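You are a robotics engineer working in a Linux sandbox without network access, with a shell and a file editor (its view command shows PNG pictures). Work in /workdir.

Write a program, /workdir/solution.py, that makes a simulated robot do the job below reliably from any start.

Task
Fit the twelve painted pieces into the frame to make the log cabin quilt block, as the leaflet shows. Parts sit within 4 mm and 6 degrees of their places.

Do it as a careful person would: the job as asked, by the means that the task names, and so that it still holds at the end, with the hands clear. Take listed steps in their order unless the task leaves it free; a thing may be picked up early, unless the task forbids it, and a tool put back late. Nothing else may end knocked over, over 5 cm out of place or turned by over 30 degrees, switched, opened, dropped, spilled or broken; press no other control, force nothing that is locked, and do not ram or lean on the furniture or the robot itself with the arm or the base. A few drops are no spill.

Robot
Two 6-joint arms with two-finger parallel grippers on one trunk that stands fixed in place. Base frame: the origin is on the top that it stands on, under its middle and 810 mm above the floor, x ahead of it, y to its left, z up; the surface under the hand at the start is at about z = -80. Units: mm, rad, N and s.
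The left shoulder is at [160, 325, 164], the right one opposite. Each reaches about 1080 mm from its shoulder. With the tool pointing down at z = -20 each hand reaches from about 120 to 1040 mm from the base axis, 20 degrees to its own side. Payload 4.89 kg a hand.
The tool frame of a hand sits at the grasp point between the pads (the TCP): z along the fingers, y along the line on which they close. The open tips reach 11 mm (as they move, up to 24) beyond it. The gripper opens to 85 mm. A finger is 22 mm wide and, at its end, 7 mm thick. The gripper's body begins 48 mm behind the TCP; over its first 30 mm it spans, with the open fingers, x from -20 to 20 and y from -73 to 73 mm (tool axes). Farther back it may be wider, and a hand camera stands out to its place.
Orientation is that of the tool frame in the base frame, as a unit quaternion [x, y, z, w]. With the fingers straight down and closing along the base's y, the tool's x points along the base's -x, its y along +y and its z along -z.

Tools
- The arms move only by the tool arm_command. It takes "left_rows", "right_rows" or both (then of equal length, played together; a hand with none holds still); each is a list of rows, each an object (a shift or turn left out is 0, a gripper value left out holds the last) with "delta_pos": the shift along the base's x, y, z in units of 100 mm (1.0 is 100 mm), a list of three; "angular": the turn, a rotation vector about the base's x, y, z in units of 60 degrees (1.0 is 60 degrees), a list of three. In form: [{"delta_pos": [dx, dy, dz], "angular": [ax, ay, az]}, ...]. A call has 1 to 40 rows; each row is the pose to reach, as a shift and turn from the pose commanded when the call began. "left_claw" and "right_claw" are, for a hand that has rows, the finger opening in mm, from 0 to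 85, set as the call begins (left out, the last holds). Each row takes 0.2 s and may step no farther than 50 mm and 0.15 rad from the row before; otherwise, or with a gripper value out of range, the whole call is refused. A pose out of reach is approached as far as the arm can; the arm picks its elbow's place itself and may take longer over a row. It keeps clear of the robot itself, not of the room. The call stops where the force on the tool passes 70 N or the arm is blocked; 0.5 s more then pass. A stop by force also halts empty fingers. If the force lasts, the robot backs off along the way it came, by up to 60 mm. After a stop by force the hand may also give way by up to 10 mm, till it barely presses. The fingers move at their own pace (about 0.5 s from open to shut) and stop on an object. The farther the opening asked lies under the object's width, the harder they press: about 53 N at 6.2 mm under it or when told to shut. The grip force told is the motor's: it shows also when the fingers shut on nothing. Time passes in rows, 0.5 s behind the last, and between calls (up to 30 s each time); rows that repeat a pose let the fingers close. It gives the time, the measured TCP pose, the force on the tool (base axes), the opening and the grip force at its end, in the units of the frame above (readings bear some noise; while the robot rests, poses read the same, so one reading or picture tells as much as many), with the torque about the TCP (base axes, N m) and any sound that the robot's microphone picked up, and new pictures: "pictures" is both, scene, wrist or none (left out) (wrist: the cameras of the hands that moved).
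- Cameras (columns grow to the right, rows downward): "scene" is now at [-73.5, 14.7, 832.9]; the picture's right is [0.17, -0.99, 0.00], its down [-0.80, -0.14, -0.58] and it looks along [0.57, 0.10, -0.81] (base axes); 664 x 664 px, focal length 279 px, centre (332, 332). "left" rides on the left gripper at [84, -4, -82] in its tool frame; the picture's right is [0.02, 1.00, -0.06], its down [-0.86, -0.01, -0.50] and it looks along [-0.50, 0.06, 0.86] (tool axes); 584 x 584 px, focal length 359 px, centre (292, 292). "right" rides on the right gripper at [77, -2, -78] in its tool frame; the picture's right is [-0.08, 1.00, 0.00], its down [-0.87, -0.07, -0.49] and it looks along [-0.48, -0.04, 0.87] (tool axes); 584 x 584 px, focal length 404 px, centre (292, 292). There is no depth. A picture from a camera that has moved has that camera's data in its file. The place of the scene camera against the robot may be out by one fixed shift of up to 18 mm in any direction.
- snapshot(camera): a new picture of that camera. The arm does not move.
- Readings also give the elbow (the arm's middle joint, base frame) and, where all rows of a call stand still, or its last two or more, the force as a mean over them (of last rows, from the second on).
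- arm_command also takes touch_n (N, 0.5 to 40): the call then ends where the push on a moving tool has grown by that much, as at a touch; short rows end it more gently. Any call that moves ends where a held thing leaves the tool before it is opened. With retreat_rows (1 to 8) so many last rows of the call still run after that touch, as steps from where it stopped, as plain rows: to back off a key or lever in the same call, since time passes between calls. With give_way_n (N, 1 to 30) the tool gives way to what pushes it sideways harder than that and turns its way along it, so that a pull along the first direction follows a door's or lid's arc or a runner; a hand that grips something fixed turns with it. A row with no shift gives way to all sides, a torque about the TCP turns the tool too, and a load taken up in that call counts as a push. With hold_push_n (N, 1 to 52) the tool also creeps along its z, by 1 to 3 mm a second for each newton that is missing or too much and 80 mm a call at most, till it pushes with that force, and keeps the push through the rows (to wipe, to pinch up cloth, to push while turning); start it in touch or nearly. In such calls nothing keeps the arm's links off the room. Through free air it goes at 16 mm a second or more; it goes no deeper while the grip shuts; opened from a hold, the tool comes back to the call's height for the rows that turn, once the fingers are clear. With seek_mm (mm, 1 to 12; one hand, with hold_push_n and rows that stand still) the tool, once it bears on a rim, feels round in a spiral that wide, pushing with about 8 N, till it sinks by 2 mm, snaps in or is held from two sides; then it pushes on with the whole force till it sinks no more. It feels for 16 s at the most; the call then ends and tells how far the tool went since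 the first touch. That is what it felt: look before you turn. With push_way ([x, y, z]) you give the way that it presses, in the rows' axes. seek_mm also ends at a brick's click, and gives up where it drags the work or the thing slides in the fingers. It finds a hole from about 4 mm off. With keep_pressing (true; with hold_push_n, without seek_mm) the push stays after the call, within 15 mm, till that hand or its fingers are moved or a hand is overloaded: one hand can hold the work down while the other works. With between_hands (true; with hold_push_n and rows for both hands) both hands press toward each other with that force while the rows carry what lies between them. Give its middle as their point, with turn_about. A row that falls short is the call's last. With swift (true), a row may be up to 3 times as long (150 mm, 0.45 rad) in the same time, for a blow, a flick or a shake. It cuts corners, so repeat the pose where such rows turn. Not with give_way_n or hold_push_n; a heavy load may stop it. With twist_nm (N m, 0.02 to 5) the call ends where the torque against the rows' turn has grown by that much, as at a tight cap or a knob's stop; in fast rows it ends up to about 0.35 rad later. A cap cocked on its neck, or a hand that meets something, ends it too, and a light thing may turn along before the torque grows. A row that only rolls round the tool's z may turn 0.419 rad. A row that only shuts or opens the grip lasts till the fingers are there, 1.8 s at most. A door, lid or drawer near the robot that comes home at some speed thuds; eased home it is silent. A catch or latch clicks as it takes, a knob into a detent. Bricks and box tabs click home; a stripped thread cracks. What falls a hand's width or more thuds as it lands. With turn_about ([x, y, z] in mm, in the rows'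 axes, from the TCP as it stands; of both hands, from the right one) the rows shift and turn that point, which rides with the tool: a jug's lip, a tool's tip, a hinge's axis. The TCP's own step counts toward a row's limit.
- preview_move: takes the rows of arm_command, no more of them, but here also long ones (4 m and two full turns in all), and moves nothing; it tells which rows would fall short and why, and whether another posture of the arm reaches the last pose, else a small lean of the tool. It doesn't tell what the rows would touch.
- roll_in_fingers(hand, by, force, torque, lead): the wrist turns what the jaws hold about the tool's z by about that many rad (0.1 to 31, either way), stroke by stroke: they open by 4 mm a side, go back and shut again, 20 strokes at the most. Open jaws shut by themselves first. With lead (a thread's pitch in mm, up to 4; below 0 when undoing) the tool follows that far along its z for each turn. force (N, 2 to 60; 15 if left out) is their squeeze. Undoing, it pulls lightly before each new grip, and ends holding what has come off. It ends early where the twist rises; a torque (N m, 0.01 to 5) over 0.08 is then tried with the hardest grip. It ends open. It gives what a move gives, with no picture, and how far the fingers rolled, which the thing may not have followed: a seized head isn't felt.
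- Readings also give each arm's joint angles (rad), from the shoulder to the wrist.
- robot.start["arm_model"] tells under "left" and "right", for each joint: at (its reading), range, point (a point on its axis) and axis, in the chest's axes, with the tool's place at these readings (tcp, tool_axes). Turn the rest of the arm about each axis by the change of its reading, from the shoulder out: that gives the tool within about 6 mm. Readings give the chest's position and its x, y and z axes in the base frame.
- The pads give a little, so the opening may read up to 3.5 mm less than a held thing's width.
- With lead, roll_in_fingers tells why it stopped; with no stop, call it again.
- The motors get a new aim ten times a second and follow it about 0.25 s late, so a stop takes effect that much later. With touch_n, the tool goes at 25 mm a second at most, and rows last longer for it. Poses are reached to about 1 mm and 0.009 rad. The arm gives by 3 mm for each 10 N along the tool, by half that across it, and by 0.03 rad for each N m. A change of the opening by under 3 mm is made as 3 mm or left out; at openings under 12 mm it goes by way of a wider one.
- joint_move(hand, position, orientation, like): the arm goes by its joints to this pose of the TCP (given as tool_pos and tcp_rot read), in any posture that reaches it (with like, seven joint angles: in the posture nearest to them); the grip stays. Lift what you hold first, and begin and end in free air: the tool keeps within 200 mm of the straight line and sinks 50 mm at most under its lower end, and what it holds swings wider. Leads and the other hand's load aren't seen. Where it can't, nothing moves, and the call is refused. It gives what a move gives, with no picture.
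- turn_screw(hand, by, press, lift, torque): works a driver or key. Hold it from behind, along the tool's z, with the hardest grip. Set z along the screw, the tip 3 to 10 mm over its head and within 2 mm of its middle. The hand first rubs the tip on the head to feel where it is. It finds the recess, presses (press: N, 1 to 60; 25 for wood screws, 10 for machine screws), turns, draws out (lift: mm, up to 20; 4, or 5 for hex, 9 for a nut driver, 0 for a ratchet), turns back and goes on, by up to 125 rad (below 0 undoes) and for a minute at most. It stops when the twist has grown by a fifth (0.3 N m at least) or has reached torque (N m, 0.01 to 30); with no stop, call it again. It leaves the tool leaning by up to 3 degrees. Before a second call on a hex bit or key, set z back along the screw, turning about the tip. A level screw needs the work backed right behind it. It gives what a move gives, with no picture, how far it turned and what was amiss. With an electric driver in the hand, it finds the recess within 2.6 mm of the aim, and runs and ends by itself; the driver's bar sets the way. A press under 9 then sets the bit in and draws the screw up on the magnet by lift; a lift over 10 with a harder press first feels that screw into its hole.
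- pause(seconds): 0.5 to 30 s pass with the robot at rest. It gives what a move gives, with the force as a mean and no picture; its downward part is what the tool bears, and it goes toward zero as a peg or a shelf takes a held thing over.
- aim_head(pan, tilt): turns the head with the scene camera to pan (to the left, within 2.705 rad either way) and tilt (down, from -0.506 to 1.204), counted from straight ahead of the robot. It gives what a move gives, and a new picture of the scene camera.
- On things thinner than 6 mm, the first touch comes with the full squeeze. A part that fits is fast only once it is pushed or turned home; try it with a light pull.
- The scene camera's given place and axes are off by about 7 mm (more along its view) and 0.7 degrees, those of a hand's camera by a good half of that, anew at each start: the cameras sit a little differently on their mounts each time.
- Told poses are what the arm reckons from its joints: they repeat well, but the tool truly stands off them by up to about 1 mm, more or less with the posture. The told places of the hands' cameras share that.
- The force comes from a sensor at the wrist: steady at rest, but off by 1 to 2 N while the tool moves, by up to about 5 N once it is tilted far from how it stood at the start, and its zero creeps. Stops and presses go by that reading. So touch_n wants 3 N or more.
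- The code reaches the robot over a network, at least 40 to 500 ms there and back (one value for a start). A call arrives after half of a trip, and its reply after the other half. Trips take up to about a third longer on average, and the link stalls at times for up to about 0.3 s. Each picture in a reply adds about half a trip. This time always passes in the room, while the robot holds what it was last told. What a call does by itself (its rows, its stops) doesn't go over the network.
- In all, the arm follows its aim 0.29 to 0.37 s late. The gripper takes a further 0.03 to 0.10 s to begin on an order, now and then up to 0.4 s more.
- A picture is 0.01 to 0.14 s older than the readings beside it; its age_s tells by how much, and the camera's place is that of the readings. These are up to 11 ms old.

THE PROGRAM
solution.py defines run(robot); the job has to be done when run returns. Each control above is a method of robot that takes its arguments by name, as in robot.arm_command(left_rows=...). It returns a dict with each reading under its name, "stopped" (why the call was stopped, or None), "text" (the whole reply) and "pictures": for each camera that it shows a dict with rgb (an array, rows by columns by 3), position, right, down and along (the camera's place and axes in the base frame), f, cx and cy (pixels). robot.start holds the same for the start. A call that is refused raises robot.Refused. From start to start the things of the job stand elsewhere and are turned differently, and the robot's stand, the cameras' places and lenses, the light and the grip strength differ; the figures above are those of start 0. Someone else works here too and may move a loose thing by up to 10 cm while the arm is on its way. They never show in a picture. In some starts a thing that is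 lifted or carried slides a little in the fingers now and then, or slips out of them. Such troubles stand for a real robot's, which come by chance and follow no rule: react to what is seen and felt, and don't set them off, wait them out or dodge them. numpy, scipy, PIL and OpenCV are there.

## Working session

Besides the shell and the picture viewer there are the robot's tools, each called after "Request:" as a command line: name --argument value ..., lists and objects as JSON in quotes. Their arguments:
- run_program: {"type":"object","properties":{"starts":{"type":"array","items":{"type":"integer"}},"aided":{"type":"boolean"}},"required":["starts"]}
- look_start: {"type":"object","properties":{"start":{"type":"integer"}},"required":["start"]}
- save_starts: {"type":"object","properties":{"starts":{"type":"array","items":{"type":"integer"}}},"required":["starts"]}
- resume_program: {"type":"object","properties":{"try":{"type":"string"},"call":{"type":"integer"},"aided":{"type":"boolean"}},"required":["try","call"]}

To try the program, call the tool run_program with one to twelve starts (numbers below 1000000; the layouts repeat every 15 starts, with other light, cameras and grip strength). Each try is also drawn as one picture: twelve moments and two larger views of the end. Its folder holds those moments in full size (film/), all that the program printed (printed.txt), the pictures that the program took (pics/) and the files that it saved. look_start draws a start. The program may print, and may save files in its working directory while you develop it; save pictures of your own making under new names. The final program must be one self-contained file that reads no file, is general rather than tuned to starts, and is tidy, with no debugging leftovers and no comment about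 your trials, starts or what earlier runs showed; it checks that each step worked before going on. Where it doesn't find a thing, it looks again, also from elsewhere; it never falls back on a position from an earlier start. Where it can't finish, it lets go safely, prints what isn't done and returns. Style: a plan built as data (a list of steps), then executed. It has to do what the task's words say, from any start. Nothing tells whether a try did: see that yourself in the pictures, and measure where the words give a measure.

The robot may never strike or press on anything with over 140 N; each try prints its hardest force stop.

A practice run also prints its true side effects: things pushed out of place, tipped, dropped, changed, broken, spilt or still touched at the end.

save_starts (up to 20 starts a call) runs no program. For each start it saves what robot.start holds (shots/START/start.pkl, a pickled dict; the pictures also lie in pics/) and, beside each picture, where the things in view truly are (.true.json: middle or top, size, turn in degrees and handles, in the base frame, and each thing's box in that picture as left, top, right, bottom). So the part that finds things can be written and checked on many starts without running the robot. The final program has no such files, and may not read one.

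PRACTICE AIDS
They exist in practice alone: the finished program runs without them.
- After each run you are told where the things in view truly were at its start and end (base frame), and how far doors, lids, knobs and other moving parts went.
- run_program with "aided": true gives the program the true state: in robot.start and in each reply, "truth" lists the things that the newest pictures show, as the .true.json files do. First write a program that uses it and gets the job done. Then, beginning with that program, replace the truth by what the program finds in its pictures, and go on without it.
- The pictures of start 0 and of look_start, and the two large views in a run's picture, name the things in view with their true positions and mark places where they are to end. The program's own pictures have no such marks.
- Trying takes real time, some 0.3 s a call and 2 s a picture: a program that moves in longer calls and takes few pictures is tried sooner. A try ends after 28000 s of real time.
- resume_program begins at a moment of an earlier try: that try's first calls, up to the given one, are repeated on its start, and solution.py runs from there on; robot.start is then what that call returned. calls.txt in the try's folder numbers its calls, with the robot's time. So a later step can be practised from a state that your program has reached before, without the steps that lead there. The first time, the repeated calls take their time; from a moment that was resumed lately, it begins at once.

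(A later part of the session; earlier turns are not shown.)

```bash
cd /workdir && cat src/g_job.py
```

```text
# ---------------------------------------------------------------- the job

SURVEY = [(260, -90), (260, 140), (-270, 150), (-270, -90)]       # places to look at, around the frame
SEARCH = SURVEY + [(0, -110), (0, 120), (400, 0), (-400, 0), (380, 260), (-370, 270)]
ANGLES = [(360, 0.0), (240, 1.2), (240, -1.2), (300, 0.6)]        # distances and turns of the hand to search with


class Builder:
    """What is known of the table, and the steps of the job."""

    def __init__(self, robot):
        self.robot = robot
        self.arms = [Arm(robot, side) for side in ("left", "right")]
        self.arm = self.frame = self.tint = self.table = None
        self.skew = 0.0         # turns the hand for its pictures, so that a new attempt gets other ones
        self.overviews = []     # pictures of the table from high up
        self.places = {}        # where each loose piece was last seen
        self.seated = {}        # where each fitted piece lies
        self.held = None        # the piece in the fingers
        self.tried = Counter()  # how often a piece was nudged or dragged since the hand last took one

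    # ---- looking

    def travel(self, goal, **options):
        self.arm.follow(self.arm.route(self.arm.aim, goal, self.frame.at + 120 * UP, 40), **options)

    def look(self, target, distance, yaw=None, aside=(0, 0), claw=85):
        """Takes a picture of a point. aside: where the camera stands instead, along the tool's x and y."""
        arm = self.arm
        outward = heading(bearing(target - arm.base))
        yaw = yaw_and_lean(arm.aim.axes)[0] if yaw is None else yaw
        sight = np.array([82 - aside[0], -aside[1], -80]) + distance * np.array([-np.sin(0.35), 0, np.cos(0.35)])
        ways = product((0, 0.6, -0.6, 1.2, -1.2, 2, -2, np.pi), np.arange(0, 0.9, 0.17), (0, 0.2, 0.4))
        for twist, out, north in sorted(ways, key=lambda way: abs(way[0]) + 2 * way[1] + 2 * way[2]):
            axes = hand_axes(yaw + twist, np.cross(out * outward + north * self.frame.axes[:, 1], UP))
            pose = Pose(target - axes @ sight, axes)
            if arm.room(pose) > 20 and not (arm.leaflet and arm.leaflet.hides(pose.world([82, 0, -80]), target)):
                self.travel(pose, claw=claw, picture=True)
                return arm.view()
        raise Trouble("the camera can't get there")

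    def note_frame(self, views, *held):
        """Follows the frame, which has some play in its jig."""
        frame = follow_frame(self.frame, views, [*held, *self.boxes().values(), self.frame.centre_square])
        self.seated = {piece: frame.carries(self.frame.sees(box)) for piece, box in self.seated.items()}
        DEBUG('  frame moved', self.frame.local(frame.at), round(1e3 * bearing(self.frame.sees(frame).axes[:, 0]), 1))
        self.frame = frame

    def note_block(self, views):
        """Checks the fitted pieces. One that has left its slot counts as loose again."""
        self.note_frame(views)
        for piece, box in list(self.seated.items()):
            others = [other for other in self.seated.values() if other is not box] + self.frame.solids()[:5]
            seen = follow_piece(piece, box, views, self.tint, others)
            if seen and is_seated(seen, self.frame.slot(piece)):
                self.seated[piece] = at_rest(seen, self.frame)
            else:
                DEBUG('  unseated', piece.name, seen and misfit(seen, self.frame.slot(piece)))
                self.places[piece] = seen or box
                del self.seated[piece]

    def inspect(self, piece, target, distance, yaw):
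        """Updates all that a pair of pictures shows. Returns how many of the two show this piece."""
        views = [self.look(target, distance, yaw, side * distance * np.array([0.07, 0.25]), 0) for side in (1, -1)]
        if self.frame.spans(target):
            self.note_block(views)
        wanted = None if piece in self.seated else piece
        found = find_pieces(views, self.frame, self.tint, self.arm.leaflet, self.places, self.seated, wanted)
        for seen, (box, agreeing) in found.items():
            if agreeing > 1 or seen == piece or seen not in self.places:
                self.places[seen] = box
            if agreeing > 1 and is_seated(box, self.frame.slot(seen)):
                self.seated[seen] = self.places.pop(seen)
        return found[piece][1] if piece in found else 0

    def look_closely(self, piece):
        """Tells whether two close pictures show the piece, about where it was last seen."""
        for twist in (0.0, 0.0, 0.9, -0.9) if piece in self.places else ():
            box, yaw = self.places[piece], yaw_and_lean(self.arm.aim.axes)[0]
            yaw += self.skew + twist + wrap(bearing(box.axes[:, 0]) - yaw, np.pi if piece.units > 1 else np.pi / 2)
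            agreeing = self.inspect(piece, box.top, 200 + 11 * piece.units, yaw)
            if agreeing > 1:
                return True
            if not agreeing:
                break
        self.places.pop(piece, None)
        return False

    def locate(self, piece):
        """Finds a piece: where it was last seen, or else wherever it is now."""
        last = self.places[piece].at if piece in self.places else self.arm.aim.at
        if self.look_closely(piece):
            return
        targets = [np.r_[last[:2], self.frame.at[2]]] + [self.frame.world([x, y, 0]) for x, y in SEARCH]
        looks = [(np.linalg.norm(target - last) + 170 * rank, target, *angle)
                 for target in targets for rank, angle in enumerate(ANGLES)]
        for _, target, distance, twist in sorted(looks, key=lambda look: look[0]):
            with suppress(Trouble):
                self.inspect(piece, target, distance, bearing(target - self.arm.base) + twist)
                if piece in self.seated or self.look_closely(piece):
                    return
        raise Impossible(f"the {piece.name} is nowhere to be seen")

    def boxes(self):
        return {**self.places, **self.seated}

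    def obstacles(self, piece):
        return [*self.frame.solids(), *(box for other, box in self.boxes().items() if other != piece)]

    def strays(self):
        """The loose pieces that lie astray in the frame, the topmost first."""
        astray = [piece for piece, box in self.places.items()
                  if self.frame.spans(box.footprint()) and not is_near(box, self.frame.slot(piece))]
        return sorted(astray, key=lambda piece: -self.places[piece].at[2])

    # ---- getting ready

    def raise_hands(self):
        for arm in self.arms:
            arm.move(arm.aim.shifted(UP * max(HIGH - arm.aim.at[2], 0)))

    def scene_pictures(self):
        yield self.robot.start["pictures"]["scene"]
        for pan in (0.0, 0.6, -0.6):
            yield self.robot.aim_head(pan=pan, tilt=0.85)["pictures"]["scene"]

    def find_frame(self):
        """Spots the frame from the head, brings the nearer hand over it and draws the other one back."""
        for near in (near for shot in self.scene_pictures() for near in likely_frames(View(shot))):
            self.arm, idle = sorted(self.arms, key=lambda arm: np.linalg.norm(arm.base - near))
            rest = idle.base + 360 * heading(bearing(idle.aim.at - idle.base))
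            idle.move(Pose(np.r_[rest[:2], HIGH], idle.aim.axes))
            near[2] = ROUGH_TOP
            self.frame = Frame(near, np.eye(3), 1.0)
            frame = find_frame(self.look(near, 420, bearing(near - self.arm.base) + self.skew), near)
            if frame:
                self.frame = frame
                return
        raise Trouble("the frame is nowhere to be seen")

    def refit_frame(self, views, top=None):
        self.frame, share = fit_frame(self.frame, views, self.arm.mount, [7, 5, 4, 3, 2, 2], top)
        if share < 0.6:
            raise Trouble("the pictures of the frame don't agree")

    def survey(self):
        """Finds the hanger and the leaflet in pictures from high up."""
        arm, top = self.arm, self.frame.centre_square.top
        outward = bearing(top - arm.base) + self.skew
        views = self.overviews = [self.look(top, 370 - 30 * twist, outward + twist) for twist in (0, -1.5, 1.5)]
        tops = [find_centre_square(view, top, 60) for view in views]
        if not all(tops):
            raise Trouble("the centre square doesn't show")
        self.frame = align_camera(self.frame, views, [found[0] for found in tops], arm.mount)
        self.refit_frame(views)
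        self.frame = face_hanger(self.frame, views)
        for x, y in SURVEY:
            views.append(self.look(self.frame.world([x, y, 0]), 410, outward))
        self.refit_frame(views)
        self.tint = table_tint(self.frame, views)
        arm.leaflet = find_leaflet(self.frame, views, self.tint)

    def measure(self):
        """Measures the frame from close by and by touch, and with that the places of the pieces."""
        arm, top = self.arm, self.frame.centre_square.top
        outward = bearing(top - arm.base) + self.skew
        views = self.overviews + [self.look(top, 170, outward + twist) for twist in (-1.5, 1.5)]
        self.refit_frame(views)
        above = Pose(self.frame.centre_square.top + (tip_reach(0) + 20) * UP, arm.aim.axes)
        arm.move(above, claw=0)
        touched = arm.feel(above.shifted(-35 * UP))
        height = arm.pose.at[2] - tip_reach(0)
        arm.move(above.shifted(30 * UP))
        if not touched:
            raise Trouble("the fingers missed the centre square")
        self.refit_frame(views, height)
        arm.leaflet = find_leaflet(self.frame, views, self.tint)
        found = find_pieces(self.overviews, self.frame, self.tint, arm.leaflet, {}, {})
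        self.places = {piece: box for piece, (box, _) in found.items()}
        self.table = Table(self.frame, self.overviews, self.tint, list(self.places.values()))

    # ---- handling a piece

    def grips_on(self, piece, box, leans=STRAIGHT):
        table = self.frame.box([0, 0, TABLE_TOP - 50], [2000, 2000, 50])
        return grips(box, self.arm, [table, *self.obstacles(piece)], leans)

    def pick(self, piece, grip):
        """Takes the piece, after a last look from just above it."""
        arm, box = self.arm, self.places[piece]
        back = -30 * grip.hand.axes[:, 2]
        self.travel(grip.hand.shifted(back + 35 * UP))
        arm.move(grip.hand.shifted(back), claw=grip.opening, picture=True)
        view, others = arm.view(), self.obstacles(piece)
        seen = fit_box(box, [view], [2, 2, 0.2, 0.002, 0.002, 0.03], [8, 5, 3, 2], others)
        if paint_on(seen, view, self.tint) == (not piece.blue) or np.nansum(support(seen, view, others) - 0.5) < 0.6:
            raise Trouble("it isn't where it was")
        hand = seen.carries(box.sees(grip.hand))
        arm.feel(hand.shifted(0.6 * back), hand)
        if np.linalg.norm(arm.pose.at - hand.at) > 2.5:
            raise Trouble("something is in the fingers' way")
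        arm.set_claw(grip.width - SQUEEZE)
        if not arm.holds or arm.reading("width") > grip.width + 5:
            raise Trouble("the fingers didn't close on it")
        self.held, arm.load = piece, arm.pose.sees(seen)
        del self.places[piece]
        self.tried.clear()

    def carry(self, goal, **options):
        """Carries the held piece to just above a pose, slowly and as low as the things under its way allow."""
        arm, obstacles = self.arm, self.obstacles(self.held)
        start = arm.aim.shifted(20 * UP)
        poses = [start, *arm.route(start, goal.shifted(20 * UP), self.frame.at + 65 * UP, 20)]
        outline = np.vstack([arm.load.footprint(), gripper_outline(arm.reading("width")).reshape(-1, 3)])
        heights = []
        for pose in poses:
            points = pose.world(outline)
            unseen = min(0.25 * np.linalg.norm(points - start.world(outline), axis=1).max(), 20)
            spare = min(points[:, 2].min() - self.frame.level(TABLE_TOP + unseen), *(box.headroom(points) for box in obstacles))
            low = pose.shifted((9 - spare) * UP)
            heights.append(low.at[2] if arm.room(low) > 3 else max(low.at[2], pose.at[2]))
        heights = ndimage.grey_dilation(heights, structure=-12.0 * np.abs(np.arange(-20, 21)).clip(1) + 12, mode="nearest")
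        poses = [replace(pose, at=np.r_[pose.at[:2], height]) for pose, height in zip(poses, heights)]
        arm.follow(arm.line(arm.aim, poses[0], 12) + poses[1:], **options)

    def release(self, margin=4):
        """Opens the fingers and draws them back."""
        arm = self.arm
        if self.held:
            self.places[self.held] = upright(arm.pose.carries(arm.load))
        self.held = arm.load = None
        arm.set_claw(min(arm.reading("width") + 2 * margin, 85))
        back = arm.aim.shifted(-25 * arm.aim.axes[:, 2])
        arm.move(back, back.shifted(35 * UP), step=15)

    def spots(self, piece, box, hand):
        """Poses in which the hand sets a piece down on bare table for a square grip, the nearest first."""
        arm, frame = self.arm, self.frame
        load, obstacles = hand.sees(box), [*self.obstacles(piece), arm.leaflet]
        outline = gripper_outline(np.ptp(load.corners()[:, 1]) + 10)
        on_side = box.half[2] > box.half[1]
        grid = level_grid(frame.at, 400, 20, frame.level(TABLE_TOP) + box.half[2]).reshape(-1, 3)
        grid = grid[np.abs(np.linalg.norm((grid - arm.base)[:, :2], axis=1) - 630) < 240]
        for other in obstacles:
            grid = grid[other.distance(grid) > 32]
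        costs = np.linalg.norm(grid - box.at, axis=1) + 6 * np.maximum(120 - self.table.from_edge(grid), 0)
        options = product(zip(costs, grid), np.radians(np.arange(-90, 91, 15)), (-0.85, 0.85) if on_side else (0,))
        for (_, at), twist, roll in sorted(options, key=lambda option: option[0][0] + 150 * abs(option[1])):
            spot = Box(at, turn(UP * (bearing(box.axes[:, 0]) + twist)), box.half)
            around = spot.footprint(25 if on_side else 10)
            if clearance(around + 2 * UP, obstacles) < 10:
                continue
            held = spot.turned([roll, 0, 0])
            hand = held.shifted(UP * (around[0, 2] - held.corners()[:, 2].min())).holder(load)
            fingers = hand.world(outline)
            if (min(arm.room(hand), arm.room(hand.shifted(60 * UP))) > 8 and clearance(fingers, obstacles) > 5
                    and fingers[..., 2].min() > around[0, 2] and self.table.is_free(around)):
                lying = replace(spot, half=piece_half(piece.units, frame.scale))
                if any(grip.square for grip in islice(self.grips_on(piece, lying), 1)):
                    yield hand

    def set_down(self, hand):
        self.carry(hand)
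        self.arm.feel(hand.shifted(-4 * UP))
        self.release(5)

    def set_aside(self, piece, leans):
        """Tries to move a piece to where the hand can take it squarely. One on its side is tipped over there."""
        for grip in islice(self.grips_on(piece, self.places[piece], leans), 12):
            for hand in self.spots(piece, self.places[piece], grip.hand):
                self.pick(piece, grip)
                self.set_down(hand)
                return True
        return False

    def put_back(self):
        """Lays the held piece on the table, to take it afresh."""
        hand = next(self.spots(self.held, self.arm.aim.carries(self.arm.load), self.arm.aim), None)
        if hand:
            self.set_down(hand)
        else:
            self.let_go()

    def let_go(self):
        """Lowers what the hand holds onto whatever is under it, and gets the fingers clear."""
        arm = self.arm
        if self.held and arm.holds:
            with suppress(Trouble):
                arm.feel(arm.aim.shifted(UP * (self.frame.level(TABLE_TOP + THICK / 2) - arm.aim.world(arm.load.at)[2])))
        if self.held or arm.aim.at[2] < self.frame.at[2] + 90:
            self.release()

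    def drags(self, piece, leans):
        """The ways to draw a piece to where it can be gripped, as (hand, shift). One that leans rides up on its prop."""
        arm, box = self.arm, self.places[piece]
        hand = finger_tips_on(box, arm, self.obstacles(piece))
        ways = [heading(bearing(box.axes[:, 0]) + angle) for angle in np.arange(8) * np.pi / 4]
        ways.sort(key=lambda way: way @ (box.axes[:, 2] + 0.01 * unit(box.at - self.frame.at)))
        for distance, way in product((14, 20, 30, 45) if leans == STRAIGHT else (20, 45, 75, 110), ways if hand else ()):
            drawn = box.flat_on(box.footprint()[:, 2].max()) if way @ box.axes[:, 2] < -0.2 else box
            shift = distance * way
            swept = drawn.footprint(-2.5) + 3 * UP + np.linspace(0, shift, 6)[:, None]
            if (min(arm.room(hand.shifted(shift)), clearance(swept, self.obstacles(piece))) > 0
                    and self.table.from_edge(box.at + shift) > min(self.table.from_edge(box.at) - 3, 50)
                    and any(self.grips_on(piece, drawn.shifted(0.8 * shift), leans))):
                yield hand, shift

    def drag(self, piece, leans):
        """Tries to draw a piece that is hemmed in into the open, with the finger tips pressed on its top."""
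        arm = self.arm
        drags = list(islice(self.drags(piece, leans), 1 + self.tried["drag", piece]))
        if not drags:
            return False
        hand, shift = drags[self.tried["drag", piece] % len(drags)]
        self.tried["drag", piece] += 1
        self.travel(hand.shifted(50 * UP), claw=0)
        if not arm.feel(hand.shifted(-6 * UP)):
            raise Trouble("the fingers missed it")
        arm.move(arm.aim, arm.aim.shifted(shift), step=3, hold_push_n=5, push_way=[0, 0, -1])
        arm.move(arm.pose.shifted(50 * UP), step=15)
        DEBUG('dragged', shift @ self.frame.slot(piece).axes)
        self.places[piece] = self.places[piece].shifted(shift)
        return True

    def insert(self, piece):
        """Lowers the held piece beside its slot, slides it against the block and sets it down."""
        arm, k = self.arm, self.frame.scale
        load = replace(arm.load, at=arm.load.at * [1, 0, 1], axes=arm.load.axes.round())
        beside = self.frame.slot(piece)
        beside = beside.shifted(beside.axes @ [0, 7, 4])
        loads = [load.turned(UP * angle) for angle in np.arange(0, 6, np.pi if piece.units > 1 else np.pi / 2)]
        loads = [load for load in loads if min(arm.room(beside.holder(load).shifted(z * UP)) for z in (0, 25)) > 3]
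        if not loads:
            raise Trouble("the arm can't reach the slot with this grip")
        load = min(loads, key=lambda load: abs(arm.posture(beside.holder(load))[1] - arm.posture(arm.aim)[1]))
        self.carry(beside.holder(load), picture=True)
        view = arm.view()
        held = held_piece(arm.pose.carries(load), view)
        arm.load = load = arm.pose.sees(held)
        self.note_frame([view], held)
        frame, slot = self.frame, self.frame.slot(piece)
        DEBUG('load', load.at, turn_vector(load.axes @ load.axes.round().T) * 1e3)

        def hand(along, out, up, pitch=0.0):
            return slot.shifted(slot.axes @ [along, out, up]).turned([0, pitch, 0]).holder(load)

        ends = [end for end in (-1, 1) if np.abs(frame.local(slot.world([end * slot.half[0], 0, 0]))).max() > 80 * k]
        along, over_rim = -1.0 * sum(ends), RIM_TOP * k + 3
        if arm.feel(hand(along, 7, THICK * k + 4), hand(along, 7, over_rim)):
            raise Trouble("something lies beside its slot")
        outermost = max(np.abs(piece.slot)) > 2.5
        arm.feel(hand(along, -4 if outermost else -0.5, over_rim), step=1.5)
        out = slot.local(arm.aim.world(load.at))[1]
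        DEBUG('in', slot.local(arm.pose.world(load.at)), arm.reading('contact_force'))
        if len(ends) == 2:
            arm.move(hand(-3, out, over_rim), hand(-3, out, RIM_TOP * k + 0.7, 0.045), step=2)
            arm.feel(hand(3, out, RIM_TOP * k + 0.7, 0.045), step=0.7)
            DEBUG('end', slot.local(arm.pose.world(load.at)), arm.reading('contact_force'))
            along = slot.local(arm.pose.world(load.at))[0] - 0.3
            arm.move(hand(along, out, RIM_TOP * k - 0.7, 0.025))
            arm.feel(hand(along, out, RIM_TOP * k - 2.8), hand(along, out, 0), step=0.7)
        else:
            arm.feel(hand(along, out, 0), step=1.5)
        DEBUG('down', slot.local(arm.pose.world(load.at)), arm.reading('contact_force'), 'tip', round(arm.pose.at[2] - 23.7 - frame.level(THICK), 1))
        self.release()
        self.places[piece] = slot

    def push(self, piece, line, back, extra=0.0):
        """Pushes a piece home with the shut fingers, from behind all the pieces that lie in line with it.

        line: a point on the line of the push. back: the side that the fingers come from. Both in its slot's axes.
        """
        arm, slot = self.arm, self.frame.slot(piece)
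        yaw = yaw_and_lean(arm.aim.axes)[0]
        yaws = yaw + wrap(bearing(slot.axes[:, 0]) - yaw, np.pi) + np.array([0, np.pi])
        at, back = slot.world([*line, slot.half[2] - 6 + tip_reach(0)]), slot.axes @ [*back, 0]
        hand = max((Pose(at, hand_axes(yaw)) for yaw in yaws), key=lambda hand: min(arm.room(hand.shifted(40 * back)), 5))
        tips, boxes, in_line = hand.world(gripper_outline(0)[:, :2]), self.boxes(), {piece}
        for start in np.arange(5.0, 200):
            touched = {other for other, box in boxes.items() if box.distance(tips + start * back).min() < 3}
            in_line |= {other for other in touched if boxes[other].hides(at - 21 * UP, at - 21 * UP + 200 * back)}
            if not touched & in_line:
                break
        end = max(((self.frame.slot(other).corners() - at) @ back).max() for other in in_line)
        end += abs(back @ hand.axes) @ [FINGER / 2, 3, 0] - extra
        self.travel(hand.shifted(start * back + 35 * UP), claw=0)
        if arm.feel(hand.shifted(start * back)):
            raise Trouble("there is no room for the fingers")
        arm.feel(hand.shifted(min(end, start) * back), step=1.5)
        DEBUG('pushed', slot.local(arm.pose.at), start, round(end, 1), len(in_line))
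        away = arm.aim.shifted(3 * back)
        arm.move(away, away.shifted(40 * UP), step=10)

    def nudge(self, piece):
        """Pushes a piece that lies close to its slot home: lengthwise if need be, then against the block."""
        slot = self.frame.slot(piece)
        box = slot.sees(self.places[piece])
        raised = box.axes[2, 0] * box.axes[0, 0] * box.half[0]
        if abs(box.at[0]) > 1.5 or abs(raised) > 1.5:
            self.push(piece, (0, box.at[1]), (np.sign(raised if abs(raised) > 1.5 else box.at[0]), 0), abs(raised) / 2)
        self.push(piece, (slot.local(self.frame.at)[0] / 2, 0), (0, 1))
        self.places[piece] = slot

    def advance(self, due):
        """Brings a piece a step nearer to its slot, or first clears away one that lies astray in the frame."""
        piece = (self.strays() + [due])[0]
        self.locate(piece)
        DEBUG(piece.name, *misfit(self.boxes()[piece], self.frame.slot(piece)), round(np.degrees(self.boxes()[piece].tilt), 1), [p.name for p in self.strays()])
        if piece in self.seated or piece != (self.strays() + [due])[0]:
            return
        if is_near(self.places[piece], self.frame.slot(piece)):
            self.tried["nudge", piece] += 1
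            if self.tried["nudge", piece] % 3:
                self.nudge(piece)
                return
        grip = next(self.grips_on(piece, self.places[piece]), None)
        if grip and grip.square and self.strays() in ([], [due]):
            self.pick(piece, grip)
            self.insert(piece)
        elif not any(way(piece, leans) for leans in (STRAIGHT, LEANING) for way in (self.set_aside, self.drag)):
            raise Trouble("the fingers can't get at it")

    def fit(self, piece):
        """Works until pictures show this piece and all that come before it in their slots."""
        for _ in range(30):
            missing = [due for due in PIECES[:PIECES.index(piece) + 1] if due not in self.seated]
            if not missing:
                return
            try:
                if self.held:
                    self.put_back()
                    self.look_over_block()
                else:
                    self.advance(missing[0])
            except Trouble as trouble:
                print(f"Fitting the {missing[0].name}: {trouble}.")
                self.skew = wrap(self.skew + 0.5, 1.5)
                if not (self.held and self.arm.holds):
                    self.let_go()
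        raise Impossible(f"the {missing[0].name} won't go into its slot")

    def look_over_block(self):
        top = self.frame.centre_square.top
        self.inspect(None, top, 290, bearing(top - self.arm.base) + self.skew)

    def check_block(self):
        self.look_over_block()
        self.fit(PIECES[-1])

    def withdraw(self):
        """Lets go of whatever the hand holds, and parks it high over the frame."""
        if self.arm:
            self.let_go()
            self.travel(Pose(np.r_[self.frame.at[:2], HIGH], hand_axes(bearing(self.frame.at - self.arm.base))), claw=85)


PLAN = [
    ("raise the hands", Builder.raise_hands),
    ("find the frame", Builder.find_frame),
    ("survey the table", Builder.survey),
    ("measure the frame", Builder.measure),
    *((f"fit the {piece.name}", Builder.fit, piece) for piece in PIECES),
    ("check the whole block", Builder.check_block),
    ("take the hand away", Builder.withdraw),
]


def do_step(builder, name, action, *arguments):
    for builder.skew in (0.0, 0.5, -0.5):
        try:
            return action(builder, *arguments)
        except (Trouble, builder.robot.Refused) as trouble:
            print(f"Trying to {name}: {trouble}.")
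    raise Impossible(f"three attempts to {name} failed")


def run(robot):
    builder = Builder(robot)
    for number, step in enumerate(PLAN):
        try:
            do_step(builder, *step)
        except Impossible as reason:
            with suppress(Trouble, robot.Refused):
                builder.withdraw()
            print(f"Stopped: {reason}. Not done: {', '.join(name for name, *_ in PLAN[number:])}.")
            return
    print("The block is complete.")
```

```bash
cd /workdir && cat src/c_view.py src/d_frame.py
```

```text
# ---------------------------------------------------------------- pictures and edges

TINT = np.float32([[-0.35, 0, 0.35], [-0.5, 1, -0.5]]).T                    # from log colour to blueness and greenness
VIVID = np.float32([[0.58, 0.58, 0.58], [-1.6, 0, 1.6], [-1.2, 2.4, -1.2]]).T     # stresses hue, which has less grain


def sample(image, pixels):
    """An image's values at pixel positions of any shape."""
    flat = pixels.reshape(-1, 2).astype(np.float32)
    rows = np.pad(flat, ((0, 1024 - len(flat) % 1024), (0, 0))).reshape(-1, 1024, 2)
    values = cv2.remap(image, rows, None, cv2.INTER_LINEAR, borderMode=cv2.BORDER_REPLICATE)
    return values.reshape(-1, *image.shape[2:])[:len(flat)].reshape(pixels.shape[:-1] + image.shape[2:])


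class View:
    """A picture, with the place that it was taken from."""

    def __init__(self, shot, mount=np.zeros(8), tool=None, opening=0.0):
        self.mount, self.tool, self.opening = mount, tool, opening
        self.mask = self.masked_for = None
        self.given = Pose(np.array(shot["position"]), np.stack([shot["right"], shot["down"], shot["along"]], 1))
        self.focal, self.centre = shot["f"], np.array([shot["cx"], shot["cy"]]) - 0.5
        rgb = cv2.GaussianBlur(shot["rgb"].astype(np.float32), (0, 0), 0.7)
        self.rgb = rgb * np.float32(100 / np.percentile(rgb, 75))
        self.log = np.log(self.rgb + 8)
        self.tint = np.log(cv2.GaussianBlur(self.rgb, (0, 0), 1.2) + 4) @ TINT
        self.vivid = self.rgb @ VIVID
        self.grain = np.median(np.linalg.norm(np.diff(cv2.blur(self.vivid, (1, 5)), axis=1), axis=-1))

    def camera(self, mount=None):
        mount = self.mount if mount is None else mount
        camera = self.given.carries(Pose(mount[:3], turn(mount[3:6])))
        if self.tool is None:
            return camera
        return Pose(self.tool.at, turn([*mount[6:], 0])).carries(camera.shifted(-self.tool.at))

    def project(self, points, mount=None):
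        local = self.camera(mount).local(points)
        return local[..., :2] / np.maximum(local[..., 2:], 1.0) * self.focal + self.centre

    def on_level(self, pixels, z):
        """The points at height z that show at these pixels."""
        camera, flat = self.camera(), (pixels - self.centre) / self.focal
        rays = np.concatenate([flat, np.ones_like(flat[..., :1])], -1) @ camera.axes.T
        return camera.at + rays * (z - camera.at[2]) / np.minimum(rays[..., 2:], -1e-3)

    def past_gripper(self):
        """A mask of the pixels that the gripper doesn't hide."""
        mask = np.ones(self.rgb.shape[:2], np.float32)
        if self.tool is not None:
            for cuts in gripper_outline(self.opening):
                for corners in np.concatenate([cuts[:-1], cuts[1:]], axis=1):
                    pixels = self.project(self.tool.world(corners))
                    cv2.fillConvexPoly(mask, cv2.convexHull(pixels.round().astype(np.int32)), 0.0)
        return cv2.erode(mask, np.ones((7, 7)), borderValue=0)

    def shows(self, points, others=()):
        """Which of the points are in the picture, and hidden by neither the gripper nor these boxes."""
        if self.masked_for != tuple(self.mount):
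            self.mask, self.masked_for = self.past_gripper(), tuple(self.mount)
        shown, eye = sample(self.mask, self.project(points)) > 0.99, self.camera().at
        for other in others:
            shown &= ~replace(other, half=other.half - 0.8).hides(eye, points)
        return shown

    def looks_down_on(self, point):
        return unit(self.camera().at - point)[2] > 0.57

    def colour(self, points):
        """The logarithms of red, green and blue at these points."""
        return sample(self.log, self.project(points))

    def across(self, points, tangents):
        """The pixels of points on edges that have their face on the left, and their outward normals."""
        pixels = self.project(points)
        return pixels, unit(self.project(points + tangents) - pixels)[..., ::-1] * [-1, 1]

    def contrast(self, points, tangents, width=1.2):
        """The step in colour across edges at these points."""
        pixels, normals = self.across(points, tangents)
        return sample(self.log, pixels + width * normals) - sample(self.log, pixels - width * normals)

    def find_edges(self, points, tangents, reach):
        """The strongest edge within so many pixels of each point: its pixel, its normal and whether there is one."""
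        pixels, normals = self.across(points, tangents)
        offsets = np.arange(-reach - 1, reach + 1.01, 0.5)
        grid = pixels[:, None] + offsets[:, None] * normals[:, None]
        along = (normals[:, ::-1] * [1, -1])[:, None]
        profile = np.mean([sample(self.vivid, grid + s * along) for s in (-2, -1, 0, 1, 2)], 0)
        slope = np.linalg.norm(profile[:, 2:] - profile[:, :-2], axis=-1)
        peaks = (slope[:, 1:-1] >= slope[:, :-2]) & (slope[:, 1:-1] > slope[:, 2:])
        strength = slope[:, 1:-1] * (peaks & (slope[:, 1:-1] > 2.5 * self.grain))
        darkens = profile[:, 3:-1, 0] < profile[:, 1:-3, 0]
        seam = ndimage.maximum_filter1d(strength * darkens, 7, mode="constant", origin=3)
        own = darkens | (seam < 0.15 * strength)        # the far side of a dark seam is the neighbour's edge
        merit = strength * own * np.exp(-0.7 * (offsets[2:-2] / reach) ** 2)
        rows, best = np.arange(len(points)), merit.argmax(1) + 1
        before, peak, after = (slope[rows, best + i] for i in (-1, 0, 1))
        offset = offsets[best + 1] + 0.25 * (before - after) / np.minimum(before - 2 * peak + after, -1e-6)
        return pixels + offset[:, None] * normals, normals, merit.max(1) > 0


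def solve(misses, guess, centre, spread, scale):
    """Robust least squares of misses in pixels, with a Gaussian prior on the unknowns."""
    x = np.array(guess, float)
    for _ in range(3):
        miss = misses(x)
        slopes = np.stack([(misses(x + step) - miss) / 1e-3 for step in np.diag(spread * 1e-3)], 1)
        weighted = slopes.T / (1 + (miss / scale) ** 2) ** 2 / (1 + scale) ** 2
        x -= spread * np.linalg.solve(weighted @ slopes + np.eye(len(x)), weighted @ miss + (x - centre) / spread)
    return x


def fit_edges(views, edges, pixels_of, guess, spread, reaches, centre=None):
    """Draws a model onto the edges in the pictures.

    edges(x, view) gives the model's visible edge points: as keys, as points and their tangents.
    pixels_of(x, view, keys) tells where they show. Returns the unknowns and the share of points on an edge.
    """
    x, spread = np.array(guess, float), np.array(spread, float)
    centre = x.copy() if centre is None else centre
    for reach in reaches:
        found, count = [], 0
        for view in views:
            keys, points, tangents = edges(x, view)
            if len(keys):
                pixels, normals, good = view.find_edges(points, tangents, reach)
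                found.append((view, keys[good], pixels[good], normals[good]))
                count += len(keys)
        if not found:
            return x, 0.0

        def misses(trial):
            return np.concatenate([((pixels_of(trial, v, k) - p) * n).sum(1) for v, k, p, n in found])

        x = solve(misses, x, centre, spread, reach / 2)
    return x, (np.abs(misses(x)) < 1.0).sum() / count


def level_grid(centre, reach, step, z):
    offsets = np.arange(-reach, reach + step / 2, step)
    x, y = np.meshgrid(centre[0] + offsets, centre[1] + offsets, indexing="ij")
    return np.stack([x, y, np.full_like(x, z)], -1)


def ring(image, radius, count=16):
    """For each pixel, the image's values on a circle around it."""
    return np.stack([ndimage.shift(image, np.round(radius * heading(a)[:2]), order=0, mode="nearest")
                     for a in np.arange(count) * 2 * np.pi / count])


def peaks_of(score, grid, least, apart, count):
    score, found = score.copy(), []
    while len(found) < count and score.max() > least:
        found.append(grid[np.unravel_index(score.argmax(), score.shape)])
        score[np.linalg.norm(grid - found[-1], axis=-1) < apart] = least
    return found
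# ---------------------------------------------------------------- the frame

YELLOW, WARM = np.array([0.5, 0.5, -1.0]), np.array([1.0, -0.5, -0.5])


def piece_half(units, scale=1.0, on_side=False):
    half = np.array([UNIT * units - PLAY, UNIT - PLAY, THICK]) * scale / 2
    return half[[0, 2, 1]] if on_side else half


@dataclass(frozen=True)
class Frame(Pose):
    """The middle of the frame's floor, with y toward the hanger."""
    scale: float

    def point(self, nominal):
        return self.world(np.asarray(nominal, float) * self.scale)

    def level(self, nominal):
        return self.at[2] + nominal * self.scale

    def box(self, middle, half):
        return Box(self.point(middle), self.axes, np.array(half) * self.scale)

    def spans(self, points):
        """Whether any of the points lies over the frame."""
        return np.abs(self.local(points)[..., :2]).max(-1).min() < RIM_OUT * self.scale

    @property
    def centre_square(self):
        return self.box([0, 0, THICK / 2], piece_half(1))

    def slot(self, piece):
        """The piece in its place, with y pointing away from the centre."""
        box = self.box([*np.multiply(piece.slot, UNIT), THICK / 2], piece_half(piece.units))
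        return box.turned(UP * (bearing(piece.side) - np.pi / 2))

    def solids(self):
        """The centre square, the four sides of the rim, the jig and the hanger."""
        def slab(x, y, half_x, half_y, top):
            return self.box([x, y, (top + TABLE_TOP) / 2], [half_x, half_y, (top - TABLE_TOP) / 2])

        middle, half = (RIM_OUT + RIM_IN) / 2, (RIM_OUT - RIM_IN) / 2
        rim = [slab(x * middle, y * middle, half if x else RIM_OUT, half if y else RIM_OUT, RIM_TOP)
               for x, y in (EAST, SOUTH, WEST, NORTH)]
        return [self.centre_square, *rim, slab(0, 0, JIG_OUT, JIG_OUT, 0), slab(0, JIG_OUT, 14, 13, -4)]


def frame_edges():
    """Points and tangents on the top edges of the rim and of the centre square."""
    points, tangents = [], []
    for half, z, count in ((RIM_OUT, RIM_TOP, 24), (RIM_IN, RIM_TOP, 24),
                           ((UNIT - PLAY) / 2 - BEVEL, THICK - BEVEL, 8)):
        for angle in np.arange(4) * np.pi / 2:
            along = heading(angle + np.pi / 2)
            points += [half * (heading(angle) + t * along) + z * UP for t in np.linspace(-0.8, 0.8, count)]
            tangents += [-along if half == RIM_IN else along] * count
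    return np.array(points), np.array(tangents)


def likely_frames(view):
    """Places in a scene picture that look like a wooden square with a yellow dot, the best first."""
    step = 8.0
    grid = level_grid([700, 0], 1000, step, ROUGH_TOP - 15)
    colour = view.colour(grid)
    warm, bright = colour @ WARM, colour @ [0.5, 0.5, -0.7]
    inside = np.concatenate([ring(warm, 40 / step), ring(warm, 80 / step)])
    square = np.percentile(inside, 20, axis=0) - np.percentile(ring(warm, 175 / step), 70, axis=0)
    dot = bright - np.percentile(ring(bright, 45 / step), 85, axis=0)
    ahead = view.shows(grid) & (grid[..., 0] > 250) & (grid[..., 0] < 1150)
    return peaks_of(np.minimum(square, dot) * ahead, grid, 0.08, 200, 3)


def find_centre_square(view, near, reach):
    """Where a hand camera shows a yellow square with a blue drop, the best first."""
    grid = level_grid(near, reach, 1.0, near[2])
    yellow = ndimage.gaussian_filter(view.colour(grid) @ YELLOW, 1.0)
    around = np.percentile(ring(yellow, 8.5), 25, axis=0)
    score = np.minimum(around - yellow, 2 * (around - np.median(ring(yellow, 30), axis=0)))
    return peaks_of(score * view.shows(grid), grid, 0.25, 30, 3)


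def find_frame(view, near):
    """The frame as one picture shows it, up to quarter turns; None if it isn't there."""
    points, tangents = frame_edges()
    best, merit = None, 0.55
    for top in find_centre_square(view, near, 300):
        for yaw, scale in product(np.radians(np.arange(0, 90, 1.0)), np.arange(0.84, 1.17, 0.015)):
            frame = Frame(top - THICK * scale * UP, turn(yaw * UP), scale)
            steps = np.linalg.norm(view.contrast(frame.point(points), tangents @ frame.axes.T, 2.5), axis=-1)
            score = np.minimum(steps / 0.4, 1).mean()
            if score > merit:
                best, merit = frame, score
    return best


def frame_from(x):
    return Frame(x[:3], turn(x[3] * UP), x[4])


def align_camera(frame, views, tops, mount):
    """A first estimate of the camera's mount, from the centre square as seen with the hand turned several ways."""
    pixels = [view.project(top) for view, top in zip(views, tops)]

    def misses(x):
        return 3 * np.concatenate([view.project(x[:3], x[3:]) - p for view, p in zip(views, pixels)])

    guess = np.r_[frame.centre_square.top, mount]
    x = solve(misses, guess, guess, np.r_[50, 50, 8, MOUNT_SPREAD] * 50, 50)
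    mount[:] = x[3:]
    return frame.shifted(x[:3] - guess[:3])


MOUNT_SPREAD = np.array([4, 4, 6, 0.007, 0.007, 0.007, 0.003, 0.003])


def fit_frame(frame, views, mount, reaches, top=None):
    """Fits the frame and the camera's mount to the pictures. top: the centre square's height, once felt."""
    points, tangents = frame_edges()
    points = points - THICK * UP

    def edges(x, view):
        trial = frame_from(x)
        shown = view.shows(trial.point(points))
        return points[shown], trial.point(points[shown]), tangents[shown] @ trial.axes.T

    def pixels_of(x, view, keys):
        return view.project(frame_from(x).point(keys), x[5:])

    x = np.r_[frame.centre_square.top, bearing(frame.axes[:, 0]), frame.scale, mount]
    centre = np.r_[x[:2], ROUGH_TOP if top is None else top, x[3], 1.0, np.zeros(8)]
    spread = np.r_[50, 50, 10 if top is None else 0.02, 0.3, 0.1, MOUNT_SPREAD]
    for reach in reaches:
        x, share = fit_edges(views, edges, pixels_of, x, spread, [reach], centre)
        mount[:] = x[5:]
    return frame_from(x).shifted(-THICK * x[4] * UP), share


def follow_frame(frame, views, others):
    """The frame as it shows from close by, past the boxes that hide parts of it."""
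    points, tangents = frame_edges()

    def moved(x):
        return frame.shifted(x[:3]).turned(x[3] * UP)

    def edges(x, view):
        trial = moved(x)
        shown = view.shows(trial.point(points), others)
        return points[shown], trial.point(points[shown]), tangents[shown] @ trial.axes.T

    x, share = fit_edges(views, edges, lambda x, view, keys: view.project(moved(x).point(keys)),
                         np.zeros(4), [1.5, 1.5, 0.03, 0.01], [6, 4, 3, 2])
    if share < 0.5:
        raise Trouble("the frame isn't where it was")
    return moved(x)


def face_hanger(frame, views):
    """The frame with its y axis toward the hanger, a brass tab with a hole."""
    tab = np.array([[x, y, -5] for x in (-10, 10) for y in (116, 120, 124)], float)
    hole, beside = tab * [0.1, 0, 1] + [0, 116, 0], tab * [2, 1, 1]
    turned = [frame.turned(UP * quarter * np.pi / 2) for quarter in range(4)]
    scores = []
    for trial in turned:
        signs = [0.0]
        for view in views:
            if view.shows(trial.point(beside)).all():
                brass, dark, table = (view.colour(trial.point(points)) for points in (tab, hole, beside))
                signs.append(min(np.median((brass - table) @ YELLOW), np.median((brass - dark)[:, 0])))
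        scores.append(np.median(signs))
    second, best = np.argsort(scores)[-2:]
    if scores[best] < max(0.12, 2 * scores[second]):
        raise Trouble("the hanger doesn't show")
    return turned[best]
```

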